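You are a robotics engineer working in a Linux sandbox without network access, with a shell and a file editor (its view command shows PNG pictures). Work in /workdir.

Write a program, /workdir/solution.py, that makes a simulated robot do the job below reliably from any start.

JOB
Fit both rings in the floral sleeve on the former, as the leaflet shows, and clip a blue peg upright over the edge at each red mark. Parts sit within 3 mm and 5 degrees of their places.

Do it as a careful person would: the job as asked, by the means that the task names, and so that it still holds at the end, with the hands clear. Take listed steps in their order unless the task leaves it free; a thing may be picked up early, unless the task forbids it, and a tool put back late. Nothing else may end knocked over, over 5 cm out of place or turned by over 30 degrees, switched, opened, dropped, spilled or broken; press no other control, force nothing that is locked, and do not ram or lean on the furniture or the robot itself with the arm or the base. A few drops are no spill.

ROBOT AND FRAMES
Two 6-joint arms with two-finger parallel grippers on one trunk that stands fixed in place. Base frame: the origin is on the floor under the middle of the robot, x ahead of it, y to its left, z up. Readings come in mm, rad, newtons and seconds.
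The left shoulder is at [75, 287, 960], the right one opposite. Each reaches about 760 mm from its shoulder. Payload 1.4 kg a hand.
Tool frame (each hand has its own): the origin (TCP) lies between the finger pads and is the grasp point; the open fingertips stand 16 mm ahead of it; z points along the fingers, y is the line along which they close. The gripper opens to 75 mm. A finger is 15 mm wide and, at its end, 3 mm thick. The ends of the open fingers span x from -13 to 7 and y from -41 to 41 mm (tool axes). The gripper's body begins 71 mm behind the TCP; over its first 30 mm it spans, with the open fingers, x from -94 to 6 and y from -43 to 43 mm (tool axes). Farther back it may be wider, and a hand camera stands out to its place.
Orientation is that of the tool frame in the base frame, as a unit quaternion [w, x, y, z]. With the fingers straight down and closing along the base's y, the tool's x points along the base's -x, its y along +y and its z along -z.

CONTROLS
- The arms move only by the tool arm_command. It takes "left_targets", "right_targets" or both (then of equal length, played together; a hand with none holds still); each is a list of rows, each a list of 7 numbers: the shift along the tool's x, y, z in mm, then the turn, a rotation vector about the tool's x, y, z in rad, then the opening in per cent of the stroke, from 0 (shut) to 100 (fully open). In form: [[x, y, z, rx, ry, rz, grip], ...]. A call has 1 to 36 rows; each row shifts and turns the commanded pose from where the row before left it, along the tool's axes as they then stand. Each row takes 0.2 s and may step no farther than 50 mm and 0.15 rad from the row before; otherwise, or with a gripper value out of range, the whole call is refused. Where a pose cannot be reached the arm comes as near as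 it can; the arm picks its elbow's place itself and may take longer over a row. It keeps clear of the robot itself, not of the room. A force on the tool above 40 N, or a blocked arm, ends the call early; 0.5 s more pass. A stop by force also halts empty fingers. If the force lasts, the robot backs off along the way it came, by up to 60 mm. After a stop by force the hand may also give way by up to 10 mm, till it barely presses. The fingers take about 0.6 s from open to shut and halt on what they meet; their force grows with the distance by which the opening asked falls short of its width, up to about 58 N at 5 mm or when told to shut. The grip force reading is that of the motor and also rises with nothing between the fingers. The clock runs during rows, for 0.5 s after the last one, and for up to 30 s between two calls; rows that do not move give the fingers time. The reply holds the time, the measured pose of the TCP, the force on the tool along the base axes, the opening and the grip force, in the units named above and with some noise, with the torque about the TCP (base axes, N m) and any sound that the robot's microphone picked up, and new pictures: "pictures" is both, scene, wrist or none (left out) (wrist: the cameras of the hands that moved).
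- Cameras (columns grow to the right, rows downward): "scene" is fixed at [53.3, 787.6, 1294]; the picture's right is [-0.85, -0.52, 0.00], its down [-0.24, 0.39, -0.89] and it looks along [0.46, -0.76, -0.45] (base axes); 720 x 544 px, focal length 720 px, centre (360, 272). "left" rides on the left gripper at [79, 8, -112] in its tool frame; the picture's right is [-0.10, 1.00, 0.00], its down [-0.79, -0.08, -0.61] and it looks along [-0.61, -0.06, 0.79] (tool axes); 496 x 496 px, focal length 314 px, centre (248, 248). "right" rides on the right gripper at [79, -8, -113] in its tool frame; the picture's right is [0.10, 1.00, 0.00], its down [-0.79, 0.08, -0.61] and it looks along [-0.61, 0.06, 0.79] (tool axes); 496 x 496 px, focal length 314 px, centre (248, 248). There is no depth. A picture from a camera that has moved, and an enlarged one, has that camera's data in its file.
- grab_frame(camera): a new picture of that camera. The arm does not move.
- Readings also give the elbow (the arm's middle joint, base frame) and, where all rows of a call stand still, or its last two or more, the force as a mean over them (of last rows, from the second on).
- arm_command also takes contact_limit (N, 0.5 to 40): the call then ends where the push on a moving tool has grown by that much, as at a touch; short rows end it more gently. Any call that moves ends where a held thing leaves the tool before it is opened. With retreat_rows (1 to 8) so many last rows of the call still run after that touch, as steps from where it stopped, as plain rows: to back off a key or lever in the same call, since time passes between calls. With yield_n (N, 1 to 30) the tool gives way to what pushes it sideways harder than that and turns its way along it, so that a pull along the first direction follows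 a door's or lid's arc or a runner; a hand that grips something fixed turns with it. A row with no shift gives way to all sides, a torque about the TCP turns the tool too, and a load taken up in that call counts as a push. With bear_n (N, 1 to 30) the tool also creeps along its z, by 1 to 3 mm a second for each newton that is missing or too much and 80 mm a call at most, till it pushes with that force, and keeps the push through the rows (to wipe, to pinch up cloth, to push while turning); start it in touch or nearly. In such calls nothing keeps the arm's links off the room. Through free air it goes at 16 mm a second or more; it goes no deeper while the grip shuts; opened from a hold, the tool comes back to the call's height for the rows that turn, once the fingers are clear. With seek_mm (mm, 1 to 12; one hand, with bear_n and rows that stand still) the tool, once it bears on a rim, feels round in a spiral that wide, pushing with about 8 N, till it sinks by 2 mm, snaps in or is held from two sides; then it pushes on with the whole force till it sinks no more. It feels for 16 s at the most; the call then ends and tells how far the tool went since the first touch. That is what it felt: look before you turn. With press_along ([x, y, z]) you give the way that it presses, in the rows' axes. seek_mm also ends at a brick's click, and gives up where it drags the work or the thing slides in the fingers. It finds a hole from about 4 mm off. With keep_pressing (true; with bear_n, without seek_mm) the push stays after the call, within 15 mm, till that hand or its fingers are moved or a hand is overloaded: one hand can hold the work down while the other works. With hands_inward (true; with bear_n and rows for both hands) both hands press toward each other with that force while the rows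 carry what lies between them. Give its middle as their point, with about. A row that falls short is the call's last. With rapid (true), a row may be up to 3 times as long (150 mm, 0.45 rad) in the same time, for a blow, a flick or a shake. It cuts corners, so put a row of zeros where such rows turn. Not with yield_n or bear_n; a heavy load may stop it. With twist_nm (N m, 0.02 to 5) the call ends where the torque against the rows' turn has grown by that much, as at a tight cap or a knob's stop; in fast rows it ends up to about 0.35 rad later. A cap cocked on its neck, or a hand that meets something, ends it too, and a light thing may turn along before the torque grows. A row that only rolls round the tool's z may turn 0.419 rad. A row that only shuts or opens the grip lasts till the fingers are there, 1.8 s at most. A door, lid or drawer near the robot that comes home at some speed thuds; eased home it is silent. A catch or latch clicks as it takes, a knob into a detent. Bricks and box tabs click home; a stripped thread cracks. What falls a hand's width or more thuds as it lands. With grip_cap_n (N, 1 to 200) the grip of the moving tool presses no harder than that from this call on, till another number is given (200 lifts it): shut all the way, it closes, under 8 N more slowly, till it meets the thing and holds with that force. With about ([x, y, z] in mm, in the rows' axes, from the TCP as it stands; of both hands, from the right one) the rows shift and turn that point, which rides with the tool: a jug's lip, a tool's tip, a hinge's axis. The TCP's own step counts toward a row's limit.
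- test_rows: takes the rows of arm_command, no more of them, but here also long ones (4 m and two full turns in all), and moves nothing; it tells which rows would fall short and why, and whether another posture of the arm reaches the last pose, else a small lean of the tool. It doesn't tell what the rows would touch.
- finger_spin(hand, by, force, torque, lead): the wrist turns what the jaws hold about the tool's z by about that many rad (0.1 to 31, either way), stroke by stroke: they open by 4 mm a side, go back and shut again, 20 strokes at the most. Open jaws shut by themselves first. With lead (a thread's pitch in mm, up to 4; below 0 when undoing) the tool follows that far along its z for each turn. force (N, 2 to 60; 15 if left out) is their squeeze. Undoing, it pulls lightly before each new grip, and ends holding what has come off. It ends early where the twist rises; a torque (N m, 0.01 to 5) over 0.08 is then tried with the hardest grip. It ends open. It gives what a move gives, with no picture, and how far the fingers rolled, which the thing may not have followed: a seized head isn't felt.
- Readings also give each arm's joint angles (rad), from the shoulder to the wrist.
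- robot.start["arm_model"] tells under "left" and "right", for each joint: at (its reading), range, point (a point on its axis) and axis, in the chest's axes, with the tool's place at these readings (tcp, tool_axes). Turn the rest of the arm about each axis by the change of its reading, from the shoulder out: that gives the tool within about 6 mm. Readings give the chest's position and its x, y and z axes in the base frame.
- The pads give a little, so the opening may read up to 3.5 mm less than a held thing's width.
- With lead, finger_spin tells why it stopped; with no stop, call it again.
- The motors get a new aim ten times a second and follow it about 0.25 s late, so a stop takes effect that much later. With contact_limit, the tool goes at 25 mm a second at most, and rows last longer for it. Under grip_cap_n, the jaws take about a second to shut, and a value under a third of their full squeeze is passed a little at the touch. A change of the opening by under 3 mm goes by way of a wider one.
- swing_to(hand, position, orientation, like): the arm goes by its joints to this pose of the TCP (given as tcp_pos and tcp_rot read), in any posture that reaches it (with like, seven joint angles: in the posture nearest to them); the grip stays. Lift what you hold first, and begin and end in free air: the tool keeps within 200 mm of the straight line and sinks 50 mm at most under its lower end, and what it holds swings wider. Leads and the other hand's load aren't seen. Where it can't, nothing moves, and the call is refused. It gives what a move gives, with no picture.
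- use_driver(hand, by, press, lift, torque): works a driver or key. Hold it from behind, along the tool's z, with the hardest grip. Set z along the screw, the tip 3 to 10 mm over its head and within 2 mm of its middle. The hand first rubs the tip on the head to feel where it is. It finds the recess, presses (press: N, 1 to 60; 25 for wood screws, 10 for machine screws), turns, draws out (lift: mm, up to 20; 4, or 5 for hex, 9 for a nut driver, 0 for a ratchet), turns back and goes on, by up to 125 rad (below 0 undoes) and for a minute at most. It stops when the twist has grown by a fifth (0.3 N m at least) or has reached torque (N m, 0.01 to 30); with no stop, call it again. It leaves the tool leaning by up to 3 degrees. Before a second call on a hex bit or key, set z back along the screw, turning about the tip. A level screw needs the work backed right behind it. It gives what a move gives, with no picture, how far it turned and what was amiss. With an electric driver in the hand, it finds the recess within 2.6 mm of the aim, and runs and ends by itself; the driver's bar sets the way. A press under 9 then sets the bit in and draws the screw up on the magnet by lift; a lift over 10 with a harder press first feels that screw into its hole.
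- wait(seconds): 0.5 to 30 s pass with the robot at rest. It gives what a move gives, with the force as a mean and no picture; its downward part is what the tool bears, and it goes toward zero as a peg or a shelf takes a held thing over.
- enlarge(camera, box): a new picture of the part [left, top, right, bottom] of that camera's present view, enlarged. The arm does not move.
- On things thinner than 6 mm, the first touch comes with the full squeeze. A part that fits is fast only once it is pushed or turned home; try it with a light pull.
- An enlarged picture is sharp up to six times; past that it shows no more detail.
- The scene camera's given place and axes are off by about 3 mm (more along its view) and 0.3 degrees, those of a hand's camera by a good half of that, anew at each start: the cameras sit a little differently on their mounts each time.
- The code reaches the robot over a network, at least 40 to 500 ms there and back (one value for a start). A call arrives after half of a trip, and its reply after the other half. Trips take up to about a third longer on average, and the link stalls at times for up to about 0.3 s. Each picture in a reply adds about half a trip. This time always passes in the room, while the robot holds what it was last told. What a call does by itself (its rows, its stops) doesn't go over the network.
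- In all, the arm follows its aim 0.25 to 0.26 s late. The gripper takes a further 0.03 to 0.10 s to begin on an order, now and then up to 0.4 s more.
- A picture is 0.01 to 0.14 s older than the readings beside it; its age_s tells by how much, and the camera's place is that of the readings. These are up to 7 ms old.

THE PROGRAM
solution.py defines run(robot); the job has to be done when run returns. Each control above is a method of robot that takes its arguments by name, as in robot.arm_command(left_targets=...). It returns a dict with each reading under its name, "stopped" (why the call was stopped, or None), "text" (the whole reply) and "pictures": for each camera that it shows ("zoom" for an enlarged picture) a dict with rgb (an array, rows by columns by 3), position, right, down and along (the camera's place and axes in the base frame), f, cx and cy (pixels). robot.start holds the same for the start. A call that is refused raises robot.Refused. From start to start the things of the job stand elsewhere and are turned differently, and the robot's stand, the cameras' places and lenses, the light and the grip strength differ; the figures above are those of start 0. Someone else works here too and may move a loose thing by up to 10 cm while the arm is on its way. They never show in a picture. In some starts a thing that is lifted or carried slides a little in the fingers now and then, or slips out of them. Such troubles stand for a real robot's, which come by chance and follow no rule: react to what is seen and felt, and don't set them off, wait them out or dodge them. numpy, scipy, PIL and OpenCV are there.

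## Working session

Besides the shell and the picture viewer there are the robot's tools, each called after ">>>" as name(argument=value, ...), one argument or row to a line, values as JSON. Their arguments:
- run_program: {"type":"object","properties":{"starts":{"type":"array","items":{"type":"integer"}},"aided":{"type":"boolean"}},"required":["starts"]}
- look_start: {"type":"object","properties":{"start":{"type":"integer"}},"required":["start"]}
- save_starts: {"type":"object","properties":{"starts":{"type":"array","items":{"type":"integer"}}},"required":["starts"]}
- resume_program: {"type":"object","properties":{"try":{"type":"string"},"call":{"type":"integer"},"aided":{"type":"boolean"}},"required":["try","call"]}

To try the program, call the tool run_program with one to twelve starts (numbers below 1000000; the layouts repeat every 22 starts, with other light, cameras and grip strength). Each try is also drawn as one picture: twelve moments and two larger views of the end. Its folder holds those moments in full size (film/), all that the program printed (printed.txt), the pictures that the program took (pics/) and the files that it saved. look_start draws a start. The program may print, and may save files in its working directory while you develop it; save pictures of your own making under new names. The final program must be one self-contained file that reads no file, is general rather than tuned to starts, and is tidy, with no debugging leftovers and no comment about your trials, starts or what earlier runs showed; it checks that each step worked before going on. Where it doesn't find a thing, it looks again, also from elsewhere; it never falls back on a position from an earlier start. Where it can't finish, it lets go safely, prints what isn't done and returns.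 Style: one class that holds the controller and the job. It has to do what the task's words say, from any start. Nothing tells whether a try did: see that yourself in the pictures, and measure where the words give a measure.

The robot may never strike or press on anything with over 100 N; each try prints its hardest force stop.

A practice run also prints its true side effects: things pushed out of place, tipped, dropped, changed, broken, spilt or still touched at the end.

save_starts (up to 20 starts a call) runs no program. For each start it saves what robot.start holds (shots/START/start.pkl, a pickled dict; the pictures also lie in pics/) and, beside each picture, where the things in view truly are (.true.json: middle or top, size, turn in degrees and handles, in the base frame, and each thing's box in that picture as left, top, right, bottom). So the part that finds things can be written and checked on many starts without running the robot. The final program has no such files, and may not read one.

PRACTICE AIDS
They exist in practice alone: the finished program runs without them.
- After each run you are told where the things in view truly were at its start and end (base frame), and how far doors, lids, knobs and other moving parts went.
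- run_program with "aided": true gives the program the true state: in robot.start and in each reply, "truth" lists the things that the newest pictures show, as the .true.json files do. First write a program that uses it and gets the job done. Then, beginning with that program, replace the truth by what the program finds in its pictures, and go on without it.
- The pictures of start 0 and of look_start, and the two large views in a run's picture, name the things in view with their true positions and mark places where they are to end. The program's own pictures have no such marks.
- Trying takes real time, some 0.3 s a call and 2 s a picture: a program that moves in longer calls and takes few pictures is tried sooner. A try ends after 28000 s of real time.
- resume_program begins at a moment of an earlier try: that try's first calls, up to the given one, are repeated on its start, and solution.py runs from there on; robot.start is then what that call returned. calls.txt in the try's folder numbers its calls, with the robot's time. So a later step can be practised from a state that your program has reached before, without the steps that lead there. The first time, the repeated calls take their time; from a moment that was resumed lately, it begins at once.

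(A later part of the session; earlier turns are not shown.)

>>> run_program(
  starts=[3,4,9,11,14,2],
  aided=true,
)

```text
start 3: the program ran to its end; ended at 769 s after 585 calls; force stops 0; side effects: none; picture: runs/045_start3/film.png
truly, at the start (base frame, mm): plain ring middle [429.0, 235.0, 767.0], turned -90.0 degrees; floral sleeve middle [534.0, 80.0, 807.0], turned -90.0 degrees; spoked ring middle [529.0, -350.0, 773.0], turned -90.0 degrees; blue peg middle [362.0, -246.0, 806.0], turned 0.0 degrees; blue peg middle [362.0, -277.0, 806.0], turned 0.0 degrees; blue peg middle [362.0, -308.0, 806.0], turned 0.0 degrees; blue peg middle [362.0, -339.0, 806.0], turned 0.0 degrees; blue peg middle [362.0, -370.0, 806.0], turned 0.0 degrees; blue peg middle [362.0, -401.0, 806.0], turned 0.0 degrees; blue peg middle [362.0, -432.0, 806.0], turned 0.0 degrees; blue peg middle [362.0, -463.0, 806.0], turned 0.0 degrees; blue peg middle [362.0, -494.0, 806.0], turned 0.0 degrees; blue peg lever middle [354.0, -339.0, 803.0], turned to 9.7 degrees (shut 0.0, open 15.0); blue peg lever middle [354.0, -308.0, 803.0], turned to 9.7 degrees (shut 0.0, open 15.0); blue peg lever middle [354.0, -370.0, 803.0], turned to 9.7 degrees (shut 0.0, open 15.0); blue peg lever middle [354.0, -277.0, 803.0], turned to 9.7 degrees (shut 0.0, open 15.0)
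truly, at the end (base frame, mm): floral sleeve middle [535.0, -108.0, 830.0], turned -130.0 degrees; spoked ring middle [535.0, -109.0, 888.0], turned -90.0 degrees; blue peg middle [474.0, -60.0, 908.0], turned 69.0 degrees; blue peg middle [521.0, -32.0, 907.0], turned 102.0 degrees; blue peg middle [574.0, -41.0, 907.0], turned 89.0 degrees; blue peg middle [608.0, -82.0, 913.0], turned 19.0 degrees; blue peg middle [608.0, -135.0, 906.0], turned 22.0 degrees; blue peg middle [574.0, -176.0, 906.0], turned 144.0 degrees; blue peg middle [523.0, -186.0, 907.0], turned 115.0 degrees; blue peg middle [476.0, -160.0, 907.0], turned 111.0 degrees; blue peg middle [457.0, -110.0, 908.0], turned 92.0 degrees; blue peg lever middle [522.0, -40.0, 905.0], turned to 11.7 degrees (shut 0.0, open 15.0); blue peg lever middle [480.0, -65.0, 905.0], turned to 11.2 degrees (shut 0.0, open 15.0); blue peg lever middle [482.0, -155.0, 904.0], turned to 9.7 degrees (shut 0.0, open 15.0); blue peg lever middle [524.0, -178.0, 904.0], turned to 9.4 degrees (shut 0.0, open 15.0); blue peg lever middle [570.0, -48.0, 905.0], turned to 11.6 degrees (shut 0.0, open 15.0)
truly, parts that move: blue peg lever turns from 0 (shut) to 15 (open) degrees: 9.7 at the start, 9.5 to 9.7 on the way, 9.5 at the end; blue peg lever turns from 0 (shut) to 15 (open) degrees: 9.7 at the start, 9.5 to 9.7 on the way, 9.5 at the end; blue peg lever turns from 0 (shut) to 15 (open) degrees: 9.7 at the start, 9.5 to 9.7 on the way, 9.5 at the end; blue peg lever turns from 0 (shut) to 15 (open) degrees: 9.7 at the start, 9.6 to 9.7 on the way, 9.6 at the end; blue peg lever turns from 0 (shut) to 15 (open) degrees: 9.7 at the start, 9.5 to 9.7 on the way, 9.5 at the end; blue peg lever turns from 0 (shut)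 to 15 (open) degrees: 9.6 at the start, 9.5 to 9.6 on the way, 9.5 at the end; blue peg lever turns from 0 (shut) to 15 (open) degrees: 9.6 at the start, 9.6 to 9.6 on the way, 9.6 at the end; blue peg lever turns from 0 (shut) to 15 (open) degrees: 9.6 at the start, 9.5 to 9.6 on the way, 9.5 at the end
Not done: the peg at mark 5 sits amiss; the peg at mark 1 sits amiss.

start 4: the program ran to its end; ended at 1371 s after 671 calls; force stops 0; side effects: none; picture: runs/045_start4/film.png
truly, at the start (base frame, mm): plain ring middle [529.0, 285.0, 767.0], turned -90.0 degrees; floral sleeve middle [634.0, 130.0, 807.0], turned -90.0 degrees; spoked ring middle [629.0, -300.0, 773.0], turned -90.0 degrees; blue peg middle [462.0, -196.0, 806.0], turned 0.0 degrees; blue peg middle [462.0, -227.0, 806.0], turned 0.0 degrees; blue peg middle [462.0, -258.0, 806.0], turned 0.0 degrees; blue peg middle [462.0, -289.0, 806.0], turned 0.0 degrees; blue peg middle [462.0, -382.0, 806.0], turned 0.0 degrees; blue peg middle [462.0, -413.0, 806.0], turned 0.0 degrees; blue peg middle [462.0, -444.0, 806.0], turned 0.0 degrees; blue peg lever middle [454.0, -444.0, 803.0], turned to 9.7 degrees (shut 0.0, open 15.0); blue peg lever middle [454.0, -413.0, 803.0], turned to 9.7 degrees (shut 0.0, open 15.0); blue peg lever middle [454.0, -382.0, 803.0], turned to 9.7 degrees (shut 0.0, open 15.0); blue peg lever middle [454.0, -351.0, 803.0], turned to 9.7 degrees (shut 0.0, open 15.0); blue peg lever middle [454.0, -196.0, 803.0], turned to 9.7 degrees (shut 0.0, open 15.0); blue peg lever middle [454.0, -320.0, 803.0], turned to 9.7 degrees (shut 0.0, open 15.0)
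truly, at the end (base frame, mm): plain ring middle [633.0, -58.0, 775.0], turned -147.0 degrees; floral sleeve middle [626.0, -47.0, 833.0], turned -130.0 degrees; spoked ring middle [631.0, -58.0, 850.0], turned -105.0 degrees; blue peg middle [609.0, -226.0, 757.0], turned 50.0 degrees; blue peg middle [600.0, 137.0, 761.0], turned 95.0 degrees; blue peg middle [672.0, 57.0, 759.0], turned -127.0 degrees; blue peg middle [694.0, -74.0, 922.0], turned 32.0 degrees; blue peg middle [660.0, -111.0, 919.0], turned -26.0 degrees; blue peg middle [610.0, -119.0, 919.0], turned -83.0 degrees; blue peg middle [564.0, -93.0, 914.0], turned -71.0 degrees; blue peg middle [545.0, -46.0, 914.0], turned 45.0 degrees; blue peg lever middle [552.0, -46.0, 911.0], turned to 2.1 degrees (shut 0.0, open 15.0); blue peg lever middle [611.0, -113.0, 915.0], turned to 2.1 degrees (shut 0.0, open 15.0); blue peg lever middle [569.0, -89.0, 911.0], turned to 2.3 degrees (shut 0.0, open 15.0); blue peg lever middle [657.0, -105.0, 915.0], turned to 2.2 degrees (shut 0.0, open 15.0); blue peg lever middle [688.0, -71.0, 918.0], turned to 2.0 degrees (shut 0.0, open 15.0)
truly, parts that move: blue peg lever turns from 0 (shut) to 15 (open) degrees: 9.7 at the start, 9.5 to 9.7 on the way, 9.5 at the end; blue peg lever turns from 0 (shut) to 15 (open) degrees: 9.7 at the start, 9.5 to 9.7 on the way, 9.5 at the end; blue peg lever turns from 0 (shut) to 15 (open) degrees: 9.7 at the start, 9.5 to 9.7 on the way, 9.5 at the end; blue peg lever turns from 0 (shut) to 15 (open) degrees: 9.7 at the start, 9.5 to 9.7 on the way, 9.5 at the end; blue peg lever turns from 0 (shut) to 15 (open) degrees: 9.7 at the start, 9.5 to 9.7 on the way, 9.5 at the end; blue peg lever turns from 0 (shut) to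 15 (open) degrees: 9.7 at the start, 9.6 to 9.7 on the way, 9.6 at the end; blue peg lever turns from 0 (shut) to 15 (open) degrees: 9.7 at the start, 9.6 to 9.7 on the way, 9.6 at the end; blue peg lever turns from 0 (shut) to 15 (open) degrees: 9.7 at the start, 9.6 to 9.7 on the way, 9.6 at the end
press_sleeve: the fingers do not rest on the edge of the sleeve
clip_peg: the spoked ring has left its seat
clip_peg: a peg is not in its place
clip_peg: a peg is not in its place
clip_peg: a peg is not in its place
The job is given up.
Not done: the sleeve is not in its place; the spoked ring is not in its place; the peg at mark 5 sits amiss; the peg at mark 6 sits amiss; the peg at mark 7 sits amiss; the peg at mark 8 sits amiss; the peg at mark 9 sits amiss; the peg at mark 1 sits amiss; the peg at mark 2 sits amiss; the peg at mark 3 sits amiss; the peg at mark 4 sits amiss.

start 9: the program ran to its end; ended at 794 s after 487 calls; force stops 0; side effects: none; picture: runs/045_start9/film.png
truly, at the start (base frame, mm): plain ring middle [479.0, 235.0, 767.0], turned -90.0 degrees; floral sleeve middle [584.0, 80.0, 807.0], turned -90.0 degrees; spoked ring middle [579.0, -350.0, 773.0], turned -90.0 degrees; blue peg middle [412.0, -246.0, 806.0], turned 0.0 degrees; blue peg middle [412.0, -277.0, 806.0], turned 0.0 degrees; blue peg middle [412.0, -308.0, 806.0], turned 0.0 degrees; blue peg middle [412.0, -370.0, 806.0], turned 0.0 degrees; blue peg middle [412.0, -432.0, 806.0], turned 0.0 degrees; blue peg middle [412.0, -463.0, 806.0], turned 0.0 degrees; blue peg middle [412.0, -494.0, 806.0], turned 0.0 degrees; blue peg lever middle [404.0, -494.0, 803.0], turned to 9.7 degrees (shut 0.0, open 15.0); blue peg lever middle [404.0,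 -463.0, 803.0], turned to 9.7 degrees (shut 0.0, open 15.0); blue peg lever middle [404.0, -432.0, 803.0], turned to 9.7 degrees (shut 0.0, open 15.0); blue peg lever middle [404.0, -401.0, 803.0], turned to 9.7 degrees (shut 0.0, open 15.0); blue peg lever middle [404.0, -370.0, 803.0], turned to 9.7 degrees (shut 0.0, open 15.0); blue peg lever middle [404.0, -339.0, 803.0], turned to 9.7 degrees (shut 0.0, open 15.0)
truly, at the end (base frame, mm): floral sleeve middle [585.0, -109.0, 830.0], turned -125.0 degrees; spoked ring middle [585.0, -109.0, 888.0], turned -91.0 degrees; blue peg middle [524.0, -59.0, 907.0], turned 84.0 degrees; blue peg middle [570.0, -32.0, 906.0], turned 126.0 degrees; blue peg middle [625.0, -42.0, 908.0], turned 108.0 degrees; blue peg middle [659.0, -84.0, 908.0], turned 98.0 degrees; blue peg middle [658.0, -137.0, 907.0], turned 61.0 degrees; blue peg middle [624.0, -177.0, 906.0], turned 25.0 degrees; blue peg middle [571.0, -186.0, 907.0], turned -24.0 degrees; blue peg middle [525.0, -160.0, 906.0], turned 145.0 degrees; blue peg middle [506.0, -110.0, 907.0], turned 100.0 degrees; blue peg lever middle [572.0, -40.0, 903.0], turned to 12.7 degrees (shut 0.0, open 15.0); blue peg lever middle [530.0, -64.0, 904.0], turned to 12.0 degrees (shut 0.0, open 15.0); blue peg lever middle [621.0, -49.0, 906.0], turned to 11.3 degrees (shut 0.0, open 15.0); blue peg lever middle [531.0, -155.0, 903.0], turned to 11.0 degrees (shut 0.0, open 15.0); blue peg lever middle [514.0, -110.0, 904.0], turned to 11.2 degrees (shut 0.0, open 15.0)
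truly, parts that move: blue peg lever turns from 0 (shut) to 15 (open) degrees: 9.7 at the start, 9.7 to 9.7 on the way, 9.7 at the end; blue peg lever turns from 0 (shut) to 15 (open) degrees: 9.7 at the start, 9.7 to 9.7 on the way, 9.7 at the end; blue peg lever turns from 0 (shut) to 15 (open) degrees: 9.7 at the start, 9.7 to 9.7 on the way, 9.7 at the end; blue peg lever turns from 0 (shut) to 15 (open) degrees: 9.7 at the start, 9.6 to 9.7 on the way, 9.6 at the end; blue peg lever turns from 0 (shut) to 15 (open) degrees: 9.7 at the start, 9.6 to 9.7 on the way, 9.6 at the end; blue peg lever turns from 0 (shut) to 15 (open) degrees: 9.7 at the start, 9.6 to 9.7 on the way, 9.6 at the end; blue peg lever turns from 0 (shut) to 15 (open) degrees: 9.7 at the start, 9.6 to 9.7 on the way, 9.6 at the end; blue peg lever turns from 0 (shut) to 15 (open) degrees: 9.7 at the start, 9.5 to 9.7 on the way, 9.5 at the end
Done.

start 11: the program ran to its end; ended at 765 s after 616 calls; force stops 0; side effects: none; picture: runs/045_start11/film.png
truly, at the start (base frame, mm): plain ring middle [579.0, 385.0, 767.0], turned -90.0 degrees; floral sleeve middle [684.0, 230.0, 807.0], turned -90.0 degrees; spoked ring middle [679.0, -200.0, 773.0], turned -90.0 degrees; blue peg middle [512.0, -96.0, 806.0], turned 0.0 degrees; blue peg middle [512.0, -127.0, 806.0], turned 0.0 degrees; blue peg middle [512.0, -158.0, 806.0], turned 0.0 degrees; blue peg middle [512.0, -189.0, 806.0], turned 0.0 degrees; blue peg middle [512.0, -220.0, 806.0], turned 0.0 degrees; blue peg middle [512.0, -251.0, 806.0], turned 0.0 degrees; blue peg middle [512.0, -282.0, 806.0], turned 0.0 degrees; blue peg middle [512.0, -313.0, 806.0], turned 0.0 degrees; blue peg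 middle [512.0, -344.0, 806.0], turned 0.0 degrees; blue peg lever middle [504.0, -96.0, 803.0], turned to 9.7 degrees (shut 0.0, open 15.0); blue peg lever middle [504.0, -127.0, 803.0], turned to 9.7 degrees (shut 0.0, open 15.0); blue peg lever middle [504.0, -344.0, 803.0], turned to 9.7 degrees (shut 0.0, open 15.0); blue peg lever middle [504.0, -313.0, 803.0], turned to 9.7 degrees (shut 0.0, open 15.0)
truly, at the end (base frame, mm): floral sleeve middle [684.0, 42.0, 831.0], turned -126.0 degrees; spoked ring middle [685.0, 41.0, 888.0], turned -91.0 degrees; blue peg middle [625.0, -10.0, 906.0], turned 129.0 degrees; blue peg middle [757.0, 13.0, 906.0], turned 69.0 degrees; blue peg middle [671.0, 118.0, 906.0], turned 125.0 degrees; blue peg middle [624.0, 91.0, 904.0], turned 165.0 degrees; blue peg middle [724.0, 109.0, 905.0], turned 105.0 degrees; blue peg middle [758.0, 68.0, 908.0], turned 85.0 degrees; blue peg middle [722.0, -27.0, 905.0], turned 53.0 degrees; blue peg middle [671.0, -36.0, 906.0], turned 161.0 degrees; blue peg middle [606.0, 39.0, 907.0], turned 94.0 degrees; blue peg lever middle [630.0, 86.0, 902.0], turned to 13.9 degrees (shut 0.0, open 15.0); blue peg lever middle [673.0, 111.0, 904.0], turned to 12.7 degrees (shut 0.0, open 15.0); blue peg lever middle [614.0, 39.0, 905.0], turned to 11.7 degrees (shut 0.0, open 15.0); blue peg lever middle [720.0, 102.0, 903.0], turned to 12.5 degrees (shut 0.0, open 15.0); blue peg lever middle [631.0, -5.0, 904.0], turned to 11.2 degrees (shut 0.0, open 15.0)
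truly, parts that move: blue peg lever turns from 0 (shut) to 15 (open) degrees: 9.7 at the start, 9.5 to 9.7 on the way, 9.5 at the end; blue peg lever turns from 0 (shut) to 15 (open) degrees: 9.7 at the start, 9.5 to 9.7 on the way, 9.5 at the end; blue peg lever turns from 0 (shut) to 15 (open) degrees: 9.7 at the start, 9.5 to 9.7 on the way, 9.5 at the end; blue peg lever turns from 0 (shut) to 15 (open) degrees: 9.7 at the start, 9.5 to 9.7 on the way, 9.5 at the end; blue peg lever turns from 0 (shut) to 15 (open) degrees: 9.7 at the start, 9.5 to 9.7 on the way, 9.5 at the end; blue peg lever turns from 0 (shut) to 15 (open) degrees: 9.7 at the start, 9.5 to 9.7 on the way, 9.5 at the end; blue peg lever turns from 0 (shut) to 15 (open) degrees: 9.7 at the start, 9.6 to 9.7 on the way, 9.6 at the end; blue peg lever turns from 0 (shut) to 15 (open) degrees: 9.7 at the start, 9.6 to 9.7 on the way, 9.6 at the end
fit_plain_ring: the sleeve has moved
Not done: the peg at mark 5 sits amiss.

start 14: the program ran to its end; ended at 776 s after 604 calls; force stops 0; side effects: none; picture: runs/045_start14/film.png
truly, at the start (base frame, mm): plain ring middle [579.0, 235.0, 767.0], turned -90.0 degrees; floral sleeve middle [684.0, 80.0, 807.0], turned -90.0 degrees; spoked ring middle [679.0, -350.0, 773.0], turned -90.0 degrees; blue peg middle [512.0, -246.0, 806.0], turned 0.0 degrees; blue peg middle [512.0, -277.0, 806.0], turned 0.0 degrees; blue peg middle [512.0, -308.0, 806.0], turned 0.0 degrees; blue peg middle [512.0, -339.0, 806.0], turned 0.0 degrees; blue peg middle [512.0, -370.0, 806.0], turned 0.0 degrees; blue peg middle [512.0, -401.0, 806.0], turned 0.0 degrees; blue peg middle [512.0, -432.0, 806.0], turned 0.0 degrees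; blue peg middle [512.0, -463.0, 806.0], turned 0.0 degrees; blue peg middle [512.0, -494.0, 806.0], turned 0.0 degrees; blue peg lever middle [504.0, -494.0, 803.0], turned to 9.7 degrees (shut 0.0, open 15.0); blue peg lever middle [504.0, -463.0, 803.0], turned to 9.7 degrees (shut 0.0, open 15.0); blue peg lever middle [504.0, -432.0, 803.0], turned to 9.7 degrees (shut 0.0, open 15.0); blue peg lever middle [504.0, -401.0, 803.0], turned to 9.7 degrees (shut 0.0, open 15.0)
truly, at the end (base frame, mm): plain ring middle [685.0, -110.0, 775.0], turned -3.0 degrees; floral sleeve middle [684.0, -111.0, 837.0], turned -2.0 degrees; spoked ring middle [685.0, -107.0, 889.0], turned 41.0 degrees; blue peg middle [512.0, -246.0, 807.0], turned 0.0 degrees; blue peg middle [512.0, -277.0, 807.0], turned 0.0 degrees; blue peg middle [512.0, -308.0, 807.0], turned 0.0 degrees; blue peg middle [617.0, -68.0, 907.0], turned -49.0 degrees; blue peg middle [657.0, -34.0, 907.0], turned -117.0 degrees; blue peg middle [710.0, -33.0, 907.0], turned -107.0 degrees; blue peg middle [752.0, -66.0, 910.0], turned -106.0 degrees; blue peg middle [763.0, -117.0, 912.0], turned -105.0 degrees; blue peg middle [737.0, -165.0, 915.0], turned -99.0 degrees; blue peg lever middle [504.0, -308.0, 804.0], turned to 9.2 degrees (shut 0.0, open 15.0); blue peg lever middle [504.0, -277.0, 804.0], turned to 9.2 degrees (shut 0.0, open 15.0); blue peg lever middle [504.0, -246.0, 804.0], turned to 9.2 degrees (shut 0.0, open 15.0); blue peg lever middle [660.0, -41.0, 905.0], turned to 10.1 degrees (shut 0.0, open 15.0)
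truly, parts that move: blue peg lever turns from 0 (shut) to 15 (open) degrees: 9.7 at the start, 9.7 to 9.7 on the way, 9.7 at the end; blue peg lever turns from 0 (shut) to 15 (open) degrees: 9.7 at the start, 9.7 to 9.7 on the way, 9.7 at the end; blue peg lever turns from 0 (shut) to 15 (open) degrees: 9.7 at the start, 9.7 to 9.7 on the way, 9.7 at the end; blue peg lever turns from 0 (shut) to 15 (open) degrees: 9.7 at the start, 9.6 to 9.7 on the way, 9.6 at the end; blue peg lever turns from 0 (shut) to 15 (open) degrees: 9.7 at the start, 9.5 to 9.7 on the way, 9.5 at the end; blue peg lever turns from 0 (shut) to 15 (open) degrees: 9.7 at the start, 9.5 to 9.7 on the way, 9.5 at the end; blue peg lever turns from 0 (shut) to 15 (open) degrees: 9.7 at the start, 9.5 to 9.7 on the way, 9.5 at the end; blue peg lever turns from 0 (shut) to 15 (open) degrees: 9.7 at the start, 9.6 to 9.7 on the way, 9.6 at the end
press_sleeve: the edge of the sleeve cannot be reached
press_sleeve: the edge of the sleeve cannot be reached
press_sleeve: the edge of the sleeve cannot be reached
press_sleeve: the edge of the sleeve cannot be reached
press_sleeve: the edge of the sleeve cannot be reached
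press_sleeve: the edge of the sleeve cannot be reached
press_sleeve: the edge of the sleeve cannot be reached
press_sleeve: the edge of the sleeve cannot be reached
press_sleeve: the edge of the sleeve cannot be reached
press_sleeve: the edge of the sleeve cannot be reached
press_sleeve: the edge of the sleeve cannot be reached
press_sleeve: the edge of the sleeve cannot be reached
press_sleeve: the edge of the sleeve cannot be reached
press_sleeve: the edge of the sleeve cannot be reached
press_sleeve: the edge of the sleeve cannot be reached
turn_former: the fingers do not get down beside the post
turn_former: the fingers do not get down beside the post
turn_former: the fingers do not get down beside the post
turn_former: the fingers do not get down beside the post
The job is given up.
Not done: the sleeve is not in its place; the peg at mark 5 sits amiss; the peg at mark 6 sits amiss; the peg at mark 7 sits amiss; the peg at mark 8 sits amiss; mark 2 has no peg; mark 3 has no peg; mark 4 has no peg.

start 2: the program ran to its end; ended at 707 s after 527 calls; force stops 0; side effects: none; picture: runs/045_start2/film.png
truly, at the start (base frame, mm): plain ring middle [529.0, 335.0, 767.0], turned -90.0 degrees; floral sleeve middle [634.0, 180.0, 807.0], turned -90.0 degrees; spoked ring middle [629.0, -250.0, 773.0], turned -90.0 degrees; blue peg middle [462.0, -146.0, 806.0], turned 0.0 degrees; blue peg middle [462.0, -177.0, 806.0], turned 0.0 degrees; blue peg middle [462.0, -208.0, 806.0], turned 0.0 degrees; blue peg middle [462.0, -239.0, 806.0], turned 0.0 degrees; blue peg middle [462.0, -270.0, 806.0], turned 0.0 degrees; blue peg middle [462.0, -301.0, 806.0], turned 0.0 degrees; blue peg middle [462.0, -332.0, 806.0], turned 0.0 degrees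; blue peg middle [462.0, -363.0, 806.0], turned 0.0 degrees; blue peg middle [462.0, -394.0, 806.0], turned 0.0 degrees; blue peg lever middle [454.0, -394.0, 803.0], turned to 9.7 degrees (shut 0.0, open 15.0); blue peg lever middle [454.0, -363.0, 803.0], turned to 9.7 degrees (shut 0.0, open 15.0); blue peg lever middle [454.0, -332.0, 803.0], turned to 9.7 degrees (shut 0.0, open 15.0); blue peg lever middle [454.0, -146.0, 803.0], turned to 9.7 degrees (shut 0.0, open 15.0)
truly, at the end (base frame, mm): floral sleeve middle [634.0, -8.0, 830.0], turned -131.0 degrees; spoked ring middle [635.0, -9.0, 888.0], turned -91.0 degrees; blue peg middle [575.0, -59.0, 905.0], turned -42.0 degrees; blue peg middle [707.0, -36.0, 906.0], turned 62.0 degrees; blue peg middle [623.0, 68.0, 908.0], turned 149.0 degrees; blue peg middle [575.0, 42.0, 907.0], turned -166.0 degrees; blue peg middle [675.0, 58.0, 907.0], turned 123.0 degrees; blue peg middle [708.0, 18.0, 907.0], turned 98.0 degrees; blue peg middle [673.0, -76.0, 906.0], turned 29.0 degrees; blue peg middle [621.0, -86.0, 906.0], turned 1.0 degrees; blue peg middle [556.0, -8.0, 913.0], turned -111.0 degrees; blue peg lever middle [581.0, 37.0, 904.0], turned to 12.4 degrees (shut 0.0, open 15.0); blue peg lever middle [624.0, 61.0, 906.0], turned to 11.4 degrees (shut 0.0, open 15.0); blue peg lever middle [623.0, -78.0, 903.0], turned to 10.1 degrees (shut 0.0, open 15.0); blue peg lever middle [581.0, -54.0, 903.0], turned to 11.5 degrees (shut 0.0, open 15.0); blue peg lever middle [564.0, -8.0, 910.0], turned to 9.9 degrees (shut 0.0, open 15.0)
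truly, parts that move: blue peg lever turns from 0 (shut) to 15 (open) degrees: 9.7 at the start, 9.6 to 9.7 on the way, 9.6 at the end; blue peg lever turns from 0 (shut) to 15 (open) degrees: 9.7 at the start, 9.5 to 9.7 on the way, 9.5 at the end; blue peg lever turns from 0 (shut) to 15 (open) degrees: 9.7 at the start, 9.5 to 9.7 on the way, 9.5 at the end; blue peg lever turns from 0 (shut) to 15 (open) degrees: 9.7 at the start, 9.5 to 9.7 on the way, 9.5 at the end; blue peg lever turns from 0 (shut) to 15 (open) degrees: 9.7 at the start, 9.5 to 9.7 on the way, 9.5 at the end; blue peg lever turns from 0 (shut) to 15 (open) degrees: 9.7 at the start, 9.5 to 9.7 on the way, 9.5 at the end; blue peg lever turns from 0 (shut) to 15 (open) degrees: 9.7 at the start, 9.5 to 9.7 on the way, 9.5 at the end; blue peg lever turns from 0 (shut) to 15 (open) degrees: 9.7 at the start, 9.5 to 9.7 on the way, 9.5 at the end
Not done: the peg at mark 5 sits amiss.
```

```bash
cd /workdir && cat > pr.py <<'EOF'
import sys,re,glob
# true state before/after jumps and presses
for d in sorted(sum((glob.glob('runs/'+g) for g in sys.argv[1:]),[])):
    print('==',d); last='';z=829;step='';press=False;shown=''
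    def show(tag):
        global shown
        if last!=shown: print('  ',tag,re.sub(r'\.0|TRUE |,','',last.strip())[:150])
        shown=last
    for l in open(d+'/log.txt'):
        if '#####' in l:
            step=l.split('#####')[1].strip()[:20]
            if step.startswith('press '): show('pre  '); press=True; print('  ',step)
        elif 'TRUE sleeve [' in l:
            n=float(re.search(r'sleeve \[[^,]*,[^,]*, ([0-9.]*)',l)[1])
            if n-z>1.5: show('was  '); last=l; show('JUMP '+step)
            last=l
            if press and n!=z: show('  ..')
            z=n
        elif 'RISE' in l and (press or float(l.split()[-2])>2.5):
            if press: show('post ')
            press=False; print('  ',l.strip())
        elif 'TROUBLE' in l or 'STOP' in l: print('  ',l.strip()[:100])
    show('END  ')
EOF
python3 pr.py '045*' | cut -c1-170
```

```text
== runs/045_start11
   [21 t24] TROUBLE the sleeve has moved
   [498 t578] RISE 3.08 0.91
   pre   [493 t572] sleeve [682 42 832] ring [683.  42. 889.] 0:+0.5 1:-0.5 4:+1.5 5:+1.5 6:+1.5 7:+0.5 8:-0.5
   press 4
     .. [510 t596] sleeve [682 42 830] ring [682.  42. 888.] 0:+1.5 1:+0.5 4:+0.5 5:-0.5 6:+0.5 7:-0.5 8:-0.5
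     .. [511 t604] sleeve [682 42 829] ring [682.  42. 888.] 0:+1.5 1:+0.5 4:+0.5 5:-0.5 6:+0.5 7:-0.5 8:-0.5
     .. [514 t627] sleeve [682 42 830] ring [682.  41. 888.] 0:+2.5 1:+1.5 4:+0.5 5:-0.5 6:+0.5 7:-0.5 8:+0.5
   post  [515 t630] sleeve [682 42 830] ring [682.  42. 888.] 0:+1.5 1:+0.5 4:+0.5 5:+0.5 6:+0.5 7:-0.5 8:-0.5
   [520 t640] RISE -0.12 1.44
   END   [607 t753] sleeve [684 42 831] ring [685.  41. 888.] 0:+2.5 1:-0.5 2:+0.5 3:-1.5 4:+1.5 5:+0.5 6:+0.5 7:-0.5 8:+0.5
== runs/045_start14
   was   [346 t424] sleeve [684 -110 830] ring [ 685. -109.  888.] 0:-2.5 4:+0.5 5:-0.5 6:-0.5 7:-1.5 8:-1.5
   JUMP clip_peg right 0 [347 t425] sleeve [684 -111 837] ring [ 685. -107.  889.] 0:+2.5 4:+9.5 5:+6.5 6:+3.5 7:+1.5 8:+1.5
   [351 t428] RISE 7.74 3.25
   press 8
   [364 t449] RISE 7.92 3.33
   press 8
   [376 t466] RISE 7.88 3.3
   press 8
   [388 t483] RISE 7.93 3.31
   press 8
   [400 t500] RISE 7.9 3.33
   press 8
   post  [420 t528] sleeve [684 -111 837] ring [ 685. -107.  889.] 0:+0.5 4:+9.5 5:+6.5 6:+4.5 7:+1.5 8:+1.5
   [425 t533] RISE 7.9 3.49
   press 8
   [438 t553] RISE 8.16 3.28
   press 8
   [450 t570] RISE 8.73 1.93
   press 8
   [460 t586] RISE 8.2 3.28
   press 8
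   [472 t603] RISE 8.03 3.33
   press 8
   post  [493 t632] sleeve [684 -111 837] ring [ 685. -107.  889.] 0:+1.5 4:+9.5 5:+6.5 6:+4.5 7:+1.5 8:+1.5
   [497 t635] RISE 7.86 3.34
   press 8
   [509 t654] RISE 7.45 3.72
   press 8
   [521 t672] RISE 7.3 3.2
   press 8
   [533 t689] RISE 7.17 3.5
   press 8
   [544 t706] RISE 8.14 3.4
   press 8
   [564 t735] TROUBLE the fingers do not get down beside the post
   [576 t748] TROUBLE the fingers do not get down beside the post
   [587 t758] TROUBLE the fingers do not get down beside the post
   [598 t769] TROUBLE the fingers do not get down beside the post
   END   [599 t769] sleeve [684 -111 837] ring [ 685. -107.  889.] 0:+1.5 4:+9.5 5:+6.5 6:+4.5 7:+1.5 8:+1.5
== runs/045_start2
   [498 t643] RISE 2.59 1.07
   [498 t643] RISE 2.59 1.07
   pre   [494 t639] sleeve [634 -9 832] ring [636. -10. 889.] 0:+0.5 1:+1.5 2:+1.5 3:+0.5 4:+7.5 5:+0.5 6:+1.5 7:+1.5 8:+1.5
   press 3
     .. [515 t666] sleeve [634 -9 831] ring [636. -10. 889.] 0:+0.5 1:+1.5 2:+2.5 3:+0.5 4:+7.5 5:+0.5 6:+0.5 7:+1.5 8:+1.5
     .. [516 t668] sleeve [635 -8 829] ring [635.  -9. 888.] 0:+1.5 1:+1.5 2:+2.5 3:+0.5 4:+6.5 5:-0.5 6:-0.5 7:+0.5 8:+0.5
     .. [519 t692] sleeve [634 -8 830] ring [635.  -9. 888.] 0:+1.5 1:+1.5 2:+2.5 3:+1.5 4:+7.5 5:-0.5 6:+0.5 7:+0.5 8:+0.5
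   [525 t705] RISE 0.82 0.49
== runs/045_start3
   [446 t523] RISE 3.3 1.05
   pre   [441 t518] sleeve [532 -108 832] ring [ 533. -109.  889.] 0:+2.5 1:+0.5 4:+2.5 5:+1.5 6:+2.5 7:+0.5 8:-0.5
   press 4
     .. [459 t544] sleeve [532 -109 830] ring [ 533. -109.  888.] 0:+6.5 1:+0.5 4:+1.5 5:-0.5 6:+1.5 7:+0.5 8:-0.5
   post  [463 t575] sleeve [532 -109 830] ring [ 533. -109.  888.] 0:+6.5 1:+0.5 4:+1.5 5:+0.5 6:+1.5 7:+0.5 8:+0.5
   [469 t588] RISE -0.25 1.31
   [534 t671] RISE 2.7 0.74
   [559 t702] RISE 2.68 0.84
   [559 t702] RISE 2.68 0.84
   pre   [555 t699] sleeve [534 -108 831] ring [ 535. -109.  888.] 0:+7.5 1:+1.5 2:+1.5 3:+2.5 4:+3.5 5:+1.5 6:+2.5 7:+0.5 8:+0.5
   press 4
     .. [573 t723] sleeve [535 -108 830] ring [ 535. -109.  888.] 0:+7.5 1:+1.5 2:+1.5 3:+1.5 4:+2.5 5:+1.5 6:+1.5 7:+0.5 8:+0.5
   post  [577 t754] sleeve [535 -108 830] ring [ 535. -109.  888.] 0:+7.5 1:+1.5 2:+1.5 3:+2.5 4:+2.5 5:+1.5 6:+1.5 7:+0.5 8:+0.5
   [583 t766] RISE -1.41 0.41
== runs/045_start4
   was   [355 t543] sleeve [634 -60 830] ring [636. -59. 888.] 0:-0.5 4:-1.5 5:-1.5 6:-1.5 7:+0.5 8:-0.5
   JUMP clip_peg right 0 [356 t544] sleeve [633 -60 841] ring [635. -56. 890.] 0:+14.5 4:+12.5 5:+8.5 6:+5.5 7:+5.5 8:+5.5
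   [360 t549] RISE 11.72 4.38
   press 8
     .. [372 t572] sleeve [635 -60 830] ring [635. -59. 888.] 0:+5.5 4:+2.5 5:+3.5 6:-0.5 7:+2.5 8:+3.5
     .. [373 t580] sleeve [635 -59 829] ring [635. -59. 888.] 0:-2.5 4:+2.5 5:+2.5 6:-0.5 7:+2.5 8:+3.5
   post  [381 t641] sleeve [634 -59 829] ring [634. -58. 888.] 0:-16.5 4:+2.5 5:+2.5 6:+0.5 7:+2.5 8:+4.5
   [386 t652] RISE 1.41 0.32
   was   [511 t857] sleeve [635 -58 831] ring [635. -59. 888.] 0:-15.5 1:+2.5 2:+0.5 3:+0.5 4:+4.5 5:+4.5 6:+1.5 8:+6.5
   JUMP clip_peg right 3 [512 t861] sleeve [633 -59 842] ring [635. -59. 888.] 0:-15.5 1:+14.5 2:+14.5 3:+17.5 4:+18.5 5:+19.5 6:+14.5 8:+15.5
   [516 t866] RISE 13.74 3.15
   pre   [515 t866] sleeve [633 -59 842] ring [635. -59. 888.] 0:-16.5 1:+14.5 2:+14.5 3:+17.5 4:+18.5 5:+19.5 6:+14.5 7:+15.5 8:+15.5
   press 8
     .. [522 t877] sleeve [634 -58 841] ring [635. -59. 888.] 0:-16.5 1:+16.5 2:+15.5 4:+15.5 5:+15.5 6:-10.5 6:+16.5 7:+14.5 8:+16.5
   JUMP press 8 [523 t881] sleeve [638 -53 844] ring [636. -56. 891.] 0:-11.5 1:+23.5 2:+19.5 4:+14.5 5:+13.5 6:-16.5 6:+16.5 7:+16.5 8:+21.5
     .. [526 t884] sleeve [638 -49 845] ring [636. -53. 892.] 0:-8.5 1:+26.5 2:+21.5 4:+13.5 5:+12.5 6:-15.5 6:+16.5 7:+17.5 8:+23.5
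     .. [527 t886] sleeve [630 -47 841] ring [633. -48. 888.] 1:+14.5 2:+15.5 4:+18.5 5:+18.5 6:-10.5 6:+18.5 7:+13.5 8:+13.5
   JUMP press 8 [528 t888] sleeve [628 -39 843] ring [632. -41. 888.] 1:+18.5 2:+20.5 4:+21.5 5:+18.5 6:+16.5 7:-15.5 7:+11.5 8:+12.5
     .. [534 t897] sleeve [628 -40 841] ring [631. -41. 888.] 1:+15.5 2:+16.5 4:+19.5 5:+17.5 6:+16.5 7:+12.5 8:+13.5
   JUMP press 8 [535 t900] sleeve [628 -39 843] ring [631. -41. 888.] 1:+18.5 2:+19.5 4:+20.5 5:+17.5 6:+15.5 7:+11.5 8:+12.5
     .. [536 t903] sleeve [624 -42 841] ring [626. -44. 887.] 1:+18.5 2:+17.5 4:+14.5 5:+13.5 6:-11.5 6:+13.5 7:+11.5 8:+14.5
     .. [538 t909] sleeve [624 -42 840] ring [626. -44. 887.] 1:+18.5 2:+17.5 4:+14.5 5:+12.5 6:+13.5 7:+11.5 8:+14.5
   [541 t913] SURPRISE right [ 4.27 -8.13  2.74] [-0.88 -0.38 -1.11]
   [541 t913] RISE 12.44 1.19
   press 8
   [550 t932] SURPRISE right [  7.68 -15.1    0.24] [-0.75  0.59 -0.84]
   [568 t1018] RISE 13.69 1.08
   pre   [560 t987] sleeve [625 -45 835] ring [624. -44. 888.] 4:+9.5 5:+8.5 6:+13.5 7:+13.5 8:+15.5
   press 8
   [595 t1123] RISE 13.69 1.08
   press 8
   [622 t1229] RISE 9.98 1.47
   press 8
   [649 t1334] TROUBLE the spoked ring has left its seat
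   [653 t1342] TROUBLE a peg is not in its place
   [659 t1351] TROUBLE a peg is not in its place
   [665 t1359] TROUBLE a peg is not in its place
== runs/045_start9
   [437 t680] RISE 2.75 1.15
   [461 t718] RISE 2.73 1.16
   [461 t718] RISE 2.73 1.16
   pre   [457 t714] sleeve [584 -108 832] ring [ 585. -109.  889.] 0:+1.5 1:+1.5 2:-0.5 3:+0.5 4:+2.5 5:+1.5 6:+2.5 7:+0.5 8:+1.5
   press 4
     .. [474 t741] sleeve [584 -108 831] ring [ 585. -109.  888.] 0:+1.5 1:+1.5 2:-0.5 3:+0.5 4:+2.5 5:+1.5 6:+2.5 7:+0.5 8:+0.5
     .. [475 t743] sleeve [584 -109 829] ring [ 584. -109.  888.] 0:+2.5 1:+2.5 2:-0.5 3:+0.5 4:+1.5 5:+0.5 6:+1.5 7:-0.5 8:+1.5
     .. [479 t776] sleeve [584 -109 830] ring [ 585. -109.  888.] 0:+2.5 1:+2.5 2:+0.5 3:+1.5 4:+1.5 5:+0.5 6:+1.5 7:-0.5 8:+1.5
   post  [480 t779] sleeve [585 -109 830] ring [ 585. -109.  888.] 0:+2.5 1:+2.5 2:+0.5 3:+1.5 4:+1.5 5:+0.5 6:+1.5 7:+0.5 8:+1.5
   [485 t790] RISE 0.06 1.0
```

```bash
cd /workdir && sed -n '/^\[355 /,/^\[387 /p' runs/045_start4/log.txt | grep -vE '^\S+ \S+   L[0-9]' | cut -c1-200; echo; sed -n '/^\[446 /,/^\[470 /p' runs/045_start3/log.txt | grep -E 'TRUE|bearing|LEVERS|settled' | cut -c1-170
```

```text
[355 t543] TRUE sleeve [634.0, -60.0, 830.0] ring [636. -59. 888.] 0:-0.5 4:-1.5 5:-1.5 6:-1.5 7:+0.5 8:-0.5
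[355 t544] LEVERS 6:9.7 7:9.7 8:11.3 | seat_peg sink follow play
[355 t544] SUNK right ahead,side,up [0.7 1.2 0.5] [-0.1  0.1 -0. ] spare 39 trail [ -2. -19.   8.  -8.  -0.  -4.]
[356 t544] TRUE sleeve [633.0, -60.0, 841.0] ring [635. -56. 890.] 0:+14.5 4:+12.5 5:+8.5 6:+5.5 7:+5.5 8:+5.5
[356 t546] LEVERS 0:2.2 6:9.7 7:9.1 8:8.9 | clip_peg release_peg let_go set_grip
[359 t549] shade moved [-3.41 -4.54  9.92] [-3.65  1.98 -0.  ] 0.54
[360 t549] RISE 11.72 4.38
[360 t549] ##### press 8
[364 t557]    settled 0 [1.8 0.2 3.1] [-0.5 -0.5  0.4]
[365 t560]    settled 0 [ 0.9 -1.  -2.4] [-0.3 -0.2  0.2]
[366 t564] LEVERS 0:2.1 6:9.6 7:9.0 8:8.9 | reach_over_edge travel follow play
[367 t566] LEVERS 0:2.1 4:8.4 7:9.0 8:8.9 | reach_over_edge go follow play
[369 t567]    settled 0 [-2.3 -1.3 -1.3] [-0.5  0.5  0.1]
[370 t570]    settled 0 [-0.   1.5 -3.4] [-0.1 -0.1  0. ]
[371 t572] LEVERS 0:2.3 4:8.8 7:8.9 8:8.7 | press_home press_sleeve press_sleeve bear_down
[371 t572] bearing left 3 [ 2.06  1.11 -1.2 ] [-0.6, 0.2, 3.5]
[371 t572] bearing right 3 [ 0.67 -1.86 -2.81] [1.2, 0.4, 1.8]
[372 t572] TRUE sleeve [635.0, -60.0, 830.0] ring [635. -59. 888.] 0:+5.5 4:+2.5 5:+3.5 6:-0.5 7:+2.5 8:+3.5
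[372 t580] LEVERS 0:-0.0 4:10.1 7:8.8 8:9.6 | press_home press_sleeve press_sleeve bear_down
[372 t580] bearing left 17.0 [8.64 0.87 0.54] [2.2, 0.6, 1.0]
[372 t580] bearing right 17.0 [14.77  0.01 -2.49] [2.7, -0.2, 0.6]
[373 t580] TRUE sleeve [635.0, -59.0, 829.0] ring [635. -59. 888.] 0:-2.5 4:+2.5 5:+2.5 6:-0.5 7:+2.5 8:+3.5
[373 t589] bearing left 17.0 [9.21 1.6  0.09] [1.4, 0.2, 2.3]
[373 t589] bearing right 17.0 [15.09  1.15 -2.61] [-0.8, -0.1, 0.9]
[374 t589] TRUE sleeve [634.0, -59.0, 829.0] ring [635. -59. 888.] 0:-2.5 4:+2.5 5:+2.5 6:-0.5 7:+2.5 8:+3.5
[374 t597] LEVERS 0:-0.0 4:10.0 7:9.1 8:9.8 | press_home press_sleeve press_sleeve bear_down
[374 t597] bearing left 17.0 [ 9.05  1.33 -0.55] [2.2, -1.6, 1.4]
[374 t597] bearing right 17.0 [16.13  1.6  -2.14] [-3.4, -0.6, 1.9]
[375 t605] bearing left 17.0 [ 9.05  1.02 -0.33] [3.0, -2.0, 1.2]
[375 t605] bearing right 17.0 [16.15  1.73 -2.1 ] [-3.3, 0.1, 1.5]
[376 t605] TRUE sleeve [634.0, -59.0, 829.0] ring [635. -58. 888.] 0:-3.5 4:+2.5 5:+2.5 6:-0.5 7:+2.5 8:+3.5
[376 t613] LEVERS 0:-0.0 4:9.9 7:9.1 8:9.8 | press_home press_sleeve press_sleeve bear_down
[376 t613] bearing left 17.0 [ 9.25  0.8  -0.79] [2.6, -0.9, 2.3]
[376 t613] bearing right 17.0 [15.7   1.76 -1.95] [0.0, -0.2, 1.0]
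[377 t621] bearing left 17.0 [ 9.16  1.37 -1.47] [0.5, -1.2, 1.5]
[377 t621] bearing right 17.0 [15.95  1.43 -2.58] [-4.9, 0.6, 0.9]
[378 t621] TRUE sleeve [634.0, -59.0, 829.0] ring [635. -58. 888.] 0:-16.5 4:+2.5 5:+2.5 6:-0.5 7:+2.5 8:+4.5
[378 t629] bearing left 17.0 [ 9.25  1.09 -1.31] [1.0, 0.4, 1.1]
[378 t629] bearing right 17.0 [15.41  2.16 -1.64] [2.9, -2.0, 3.4]
[379 t629] TRUE sleeve [634.0, -59.0, 829.0] ring [634. -58. 888.] 0:-16.5 4:+2.5 5:+2.5 6:-0.5 7:+2.5 8:+4.5
[379 t638] LEVERS 0:-0.0 4:9.9 7:9.1 8:9.7 | press_home press_sleeve press_sleeve bear_down
[379 t638] bearing left 17.0 [ 9.29  0.56 -1.44] [0.4, 0.2, 0.8]
[379 t638] bearing right 17.0 [15.91  2.81 -1.98] [2.0, -1.4, 0.7]
[380 t638] TRUE sleeve [634.0, -58.0, 829.0] ring [634. -58. 888.] 0:-16.5 4:+2.5 5:+2.5 6:+0.5 7:+2.5 8:+4.5
[380 t641] LEVERS 4:9.8 5:8.7 6:9.1 8:9.7 | press_sleeve go follow play
[381 t641] TRUE sleeve [634.0, -59.0, 829.0] ring [634. -58. 888.] 0:-16.5 4:+2.5 5:+2.5 6:+0.5 7:+2.5 8:+4.5
[381 t644] LEVERS 0:-0.0 4:9.6 5:8.5 8:9.6 | press_sleeve go follow play
[382 t647] LEVERS 0:-0.0 4:9.6 5:8.5 6:9.0 | stand_by travel follow play
[383 t650] LEVERS 0:-0.0 8:9.6 | stand_by travel follow play
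[385 t652] shade moved [  3.15   7.45 -10.31] [ 3.96 -2.55  0.  ] 0.55
[386 t652] shade moved [ 0.18 -2.31 -1.1 ] [-0.38  0.64 -0.  ] 0.51
[386 t652] RISE 1.41 0.32
[386 t652] placed spoked [-0.37  0.04  0.87] 0.15 315 0.82
[386 t652] placed sleeve [-1.06 -1.23  1.41] 0.32 250 0.86
[386 t652] peg placed 0 [1.32 0.47 0.99] [ 1.1  -0.42 -1.6 ] 63 0.29
[386 t652] ##### turn_former right 1 2.97
[386 t652] turn right 1 238.98 170.0 44.0
[387 t657] LEVERS 0:-0.0 4:9.6 5:8.5 6:9.0 | turn_former travel follow play

[450 t530]    settled 0 [-0.7  2.5  1.2] [-1.1 -0.4 -0. ]
[451 t532]    settled 0 [ 0.5 -0.2 -3.9] [-0.1 -0.3 -0.1]
[452 t536] LEVERS 0:10.4 1:12.4 5:10.2 8:10.3 | reach_over_edge travel follow play
[453 t538] LEVERS 0:10.4 1:12.4 5:10.2 6:8.9 | reach_over_edge go follow play
[456 t540]    settled 1 [ 0.7 -0.4  1. ] [ 0.1 -0.4  0.2]
[457 t542] LEVERS 1:12.4 4:10.9 5:10.2 6:8.9 | reach_over_edge go follow play
[457 t542]    settled 0 [ 1.   0.3 -2.8] [-0.1 -0.2  0.1]
[458 t542] TRUE sleeve [532.0, -108.0, 832.0] ring [ 534. -109.  889.] 0:+2.5 1:-0.5 4:+2.5 5:+1.5 6:+2.5 7:+0.5 8:-0.5
[458 t544] LEVERS 1:12.5 4:11.0 5:10.1 6:8.7 | press_home press_sleeve press_sleeve bear_down
[458 t544] bearing left 3 [ 2.55 -0.87 -1.49] [-1.8, 1.9, 4.0]
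[458 t544] bearing right 3 [ 3.55  1.19 -1.09] [-0.4, -0.3, 1.5]
[459 t544] TRUE sleeve [532.0, -109.0, 830.0] ring [ 533. -109.  888.] 0:+6.5 1:+0.5 4:+1.5 5:-0.5 6:+1.5 7:+0.5 8:-0.5
[459 t552] LEVERS 1:12.5 4:11.5 5:10.7 6:9.1 | press_home press_sleeve press_sleeve bear_down
[459 t552] bearing left 17.0 [ 5.07 -1.4  -1.61] [0.1, 1.3, 2.5]
[459 t552] bearing right 17.0 [ 5.35  2.3  -1.26] [0.1, -0.6, 0.7]
[460 t560] LEVERS 1:12.4 4:11.5 5:10.7 6:9.1 | press_home press_sleeve press_sleeve bear_down
[460 t560] bearing left 17.0 [ 4.8  -0.95 -1.64] [-1.2, 0.0, 2.5]
[460 t560] bearing right 17.0 [ 5.27  1.61 -0.73] [0.3, -0.5, 2.6]
[461 t560] TRUE sleeve [532.0, -109.0, 830.0] ring [ 533. -109.  888.] 0:+6.5 1:+0.5 4:+1.5 5:+0.5 6:+1.5 7:+0.5 8:-0.5
[461 t567] LEVERS 1:12.4 4:11.4 5:10.6 6:9.1 | press_home press_sleeve press_sleeve bear_down
[461 t567] bearing left 17.0 [ 5.13 -0.67 -1.39] [-1.5, 2.2, 3.9]
[461 t567] bearing right 17.0 [ 5.9   1.95 -1.26] [-0.8, -0.2, 2.7]
[462 t567] TRUE sleeve [533.0, -109.0, 830.0] ring [ 533. -109.  888.] 0:+6.5 1:+0.5 4:+1.5 5:+0.5 6:+1.5 7:+0.5 8:+0.5
[462 t575] bearing left 17.0 [ 4.96 -0.95 -0.89] [-2.3, 1.3, 3.5]
[462 t575] bearing right 17.0 [ 5.66  1.82 -0.86] [-1.9, -0.1, 3.1]
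[463 t575] TRUE sleeve [532.0, -109.0, 830.0] ring [ 533. -109.  888.] 0:+6.5 1:+0.5 4:+1.5 5:+0.5 6:+1.5 7:+0.5 8:+0.5
[463 t578] LEVERS 4:11.4 5:10.6 6:9.1 7:9.1 | press_sleeve go follow play
[464 t581] LEVERS 1:12.1 4:11.2 5:10.4 6:8.9 | press_sleeve go follow play
[465 t584] LEVERS 4:11.2 5:10.4 6:8.9 7:8.9 | stand_by travel follow play
[466 t587] LEVERS 0:9.0 1:12.1 4:11.2 | stand_by travel follow play
[470 t593] LEVERS 0:9.0 1:12.1 4:11.2 8:9.7 | straddle_peg travel follow play
```

```bash
cd /workdir && grep -E '#####|TRUE sleeve \[' runs/045_start2/log.txt | sed -E 's/TRUE sleeve//; s/\.0//g' | awk '{s=$0; sub(/^\[[^]]*\]/,"",s); sub(/.*\]/,"",s); if (s!=p) print; p=s}' | cut -c1-150 | head -60
```

```text
[0 t0] ##### survey
[9 t9] ##### fit_plain_ring
[48 t55] ##### fit_sleeve
[85 t96] ##### fit_spoked_ring
[107 t122]  [636, -11, 829] ring [634. -12. 926.] 
[126 t142] ##### turn_former right 2 3.32
[133 t151]  [635, -11, 829] ring [635. -11. 888.] 
[137 t158] ##### clip_peg right 4
[144 t169]  [633, -10, 829] ring [633.  -9. 888.] 4:+27.5
[146 t177]  [633, -10, 829] ring [633.  -9. 888.] 4:+26.5
[148 t177]  [633, -10, 829] ring [633.  -9. 888.] 4:+20.5
[149 t178]  [633, -10, 829] ring [633.  -9. 888.] 4:+18.5
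[152 t181]  [633, -10, 829] ring [633.  -9. 888.] 4:+17.5
[153 t181]  [633, -10, 829] ring [633.  -9. 888.] 4:+18.5
[154 t182]  [633, -10, 829] ring [633.  -9. 888.] 4:+21.5
[155 t183]  [633, -10, 829] ring [633.  -9. 888.] 4:+19.5
[158 t185]  [633, -10, 829] ring [633.  -9. 888.] 4:-3.5
[163 t192] ##### turn_former left 2 29
[171 t206]  [635, -10, 829] ring [635.  -9. 888.] 2:-3.5
[174 t212] ##### clip_peg left 5
[175 t212]  [635, -10, 829] ring [635.  -9. 888.] 4:-3.5
[181 t222]  [635, -10, 829] ring [635.  -9. 888.] 4:-3.5 5:+25.5
[185 t228]  [635, -10, 829] ring [635.  -9. 888.] 4:-3.5 5:+24.5
[186 t230]  [635, -10, 829] ring [635.  -9. 888.] 4:-3.5 5:+15.5
[187 t230]  [635, -10, 829] ring [635.  -9. 888.] 4:-3.5 5:+19.5
[188 t231]  [635, -10, 829] ring [635.  -9. 888.] 4:-3.5 5:+21.5
[189 t232]  [635, -10, 829] ring [635.  -9. 888.] 4:-3.5 5:+20.5
[193 t234]  [635, -10, 829] ring [635.  -9. 888.] 4:-3.5 5:-2.5
[198 t241] ##### clip_peg right 6
[206 t258]  [635, -10, 829] ring [635.  -9. 888.] 4:-3.5 5:-2.5 6:+28.5
[207 t264]  [635, -10, 829] ring [635.  -9. 888.] 4:-3.5 5:-2.5 6:+27.5
[210 t265]  [635, -10, 829] ring [635.  -9. 888.] 4:-3.5 5:-2.5 6:+12.5
[211 t267]  [635, -10, 829] ring [635.  -9. 888.] 4:-3.5 5:-2.5 6:+17.5
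[212 t268]  [635, -10, 829] ring [635.  -9. 888.] 4:-3.5 5:-2.5 6:+19.5
[216 t270]  [635, -10, 829] ring [635.  -9. 888.] 4:-3.5 5:-2.5 6:-2.5
[217 t273]  [636, -10, 829] ring [635.  -9. 888.] 4:-3.5 5:-2.5 6:-1.5
[221 t277] ##### turn_former right 0 3.32
[228 t286]  [634, -11, 829] ring [634. -10. 888.] 3:-3.5 4:-2.5 5:-1.5
[231 t292] ##### clip_peg right 7
[232 t292]  [634, -11, 829] ring [634. -10. 888.] 4:-3.5 5:-2.5 6:-1.5
[238 t303]  [634, -11, 829] ring [634. -10. 888.] 4:-3.5 5:-2.5 6:-1.5 7:+30.5
[242 t310]  [634, -11, 829] ring [634. -10. 888.] 4:-3.5 5:-2.5 6:-1.5 7:+20.5
[243 t312]  [634, -11, 829] ring [634. -10. 888.] 4:-3.5 5:-2.5 6:-1.5 7:+22.5
[244 t313]  [634, -11, 829] ring [634. -10. 888.] 4:-3.5 5:-2.5 6:-1.5 7:+23.5
[247 t314]  [634, -11, 829] ring [634. -10. 888.] 4:-3.5 5:-2.5 6:-1.5 7:+24.5
[250 t318]  [634, -11, 829] ring [634. -10. 888.] 4:-3.5 5:-2.5 6:-1.5 7:-1.5
[255 t324] ##### turn_former left 0 29
[262 t337]  [634, -11, 829] ring [634. -10. 888.] 4:-2.5 5:-2.5 6:-1.5 7:-1.5
[263 t338]  [634, -9, 830] ring [635.  -9. 888.] 2:-2.5 3:-2.5 4:-1.5 5:-0.5
[266 t344] ##### clip_peg left 8
[267 t344]  [634, -9, 830] ring [635.  -9. 888.] 4:-2.5 5:-2.5 6:-1.5 7:-0.5
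[275 t356]  [634, -9, 830] ring [635.  -9. 888.] 4:-2.5 5:-2.5 6:-1.5 7:-0.5 8:+28.5
[279 t361]  [634, -9, 830] ring [635.  -9. 888.] 4:-2.5 5:-2.5 6:-1.5 7:-0.5 8:+23.5
[280 t364]  [634, -9, 830] ring [635.  -9. 888.] 4:-2.5 5:-2.5 6:-1.5 7:-0.5 8:+21.5
[283 t365]  [634, -9, 830] ring [635.  -9. 888.] 4:-2.5 5:-2.5 6:-1.5 7:-0.5 8:-0.5
[288 t372] ##### clip_peg right 0
[296 t389]  [634, -9, 830] ring [635.  -9. 888.] 0:+29.5 4:-2.5 5:-2.5 6:-1.5 7:-0.5 8:-0.5
[300 t396]  [634, -9, 830] ring [635.  -9. 888.] 0:+15.5 4:-2.5 5:-2.5 6:-1.5 7:-0.5 8:-0.5
[301 t398]  [634, -9, 830] ring [635.  -9. 888.] 0:+18.5 4:-2.5 5:-2.5 6:-1.5 7:-0.5 8:-0.5
[302 t399]  [634, -9, 830] ring [635.  -9. 888.] 0:+21.5 4:-2.5 5:-2.5 6:-1.5 7:-0.5 8:-0.5
```

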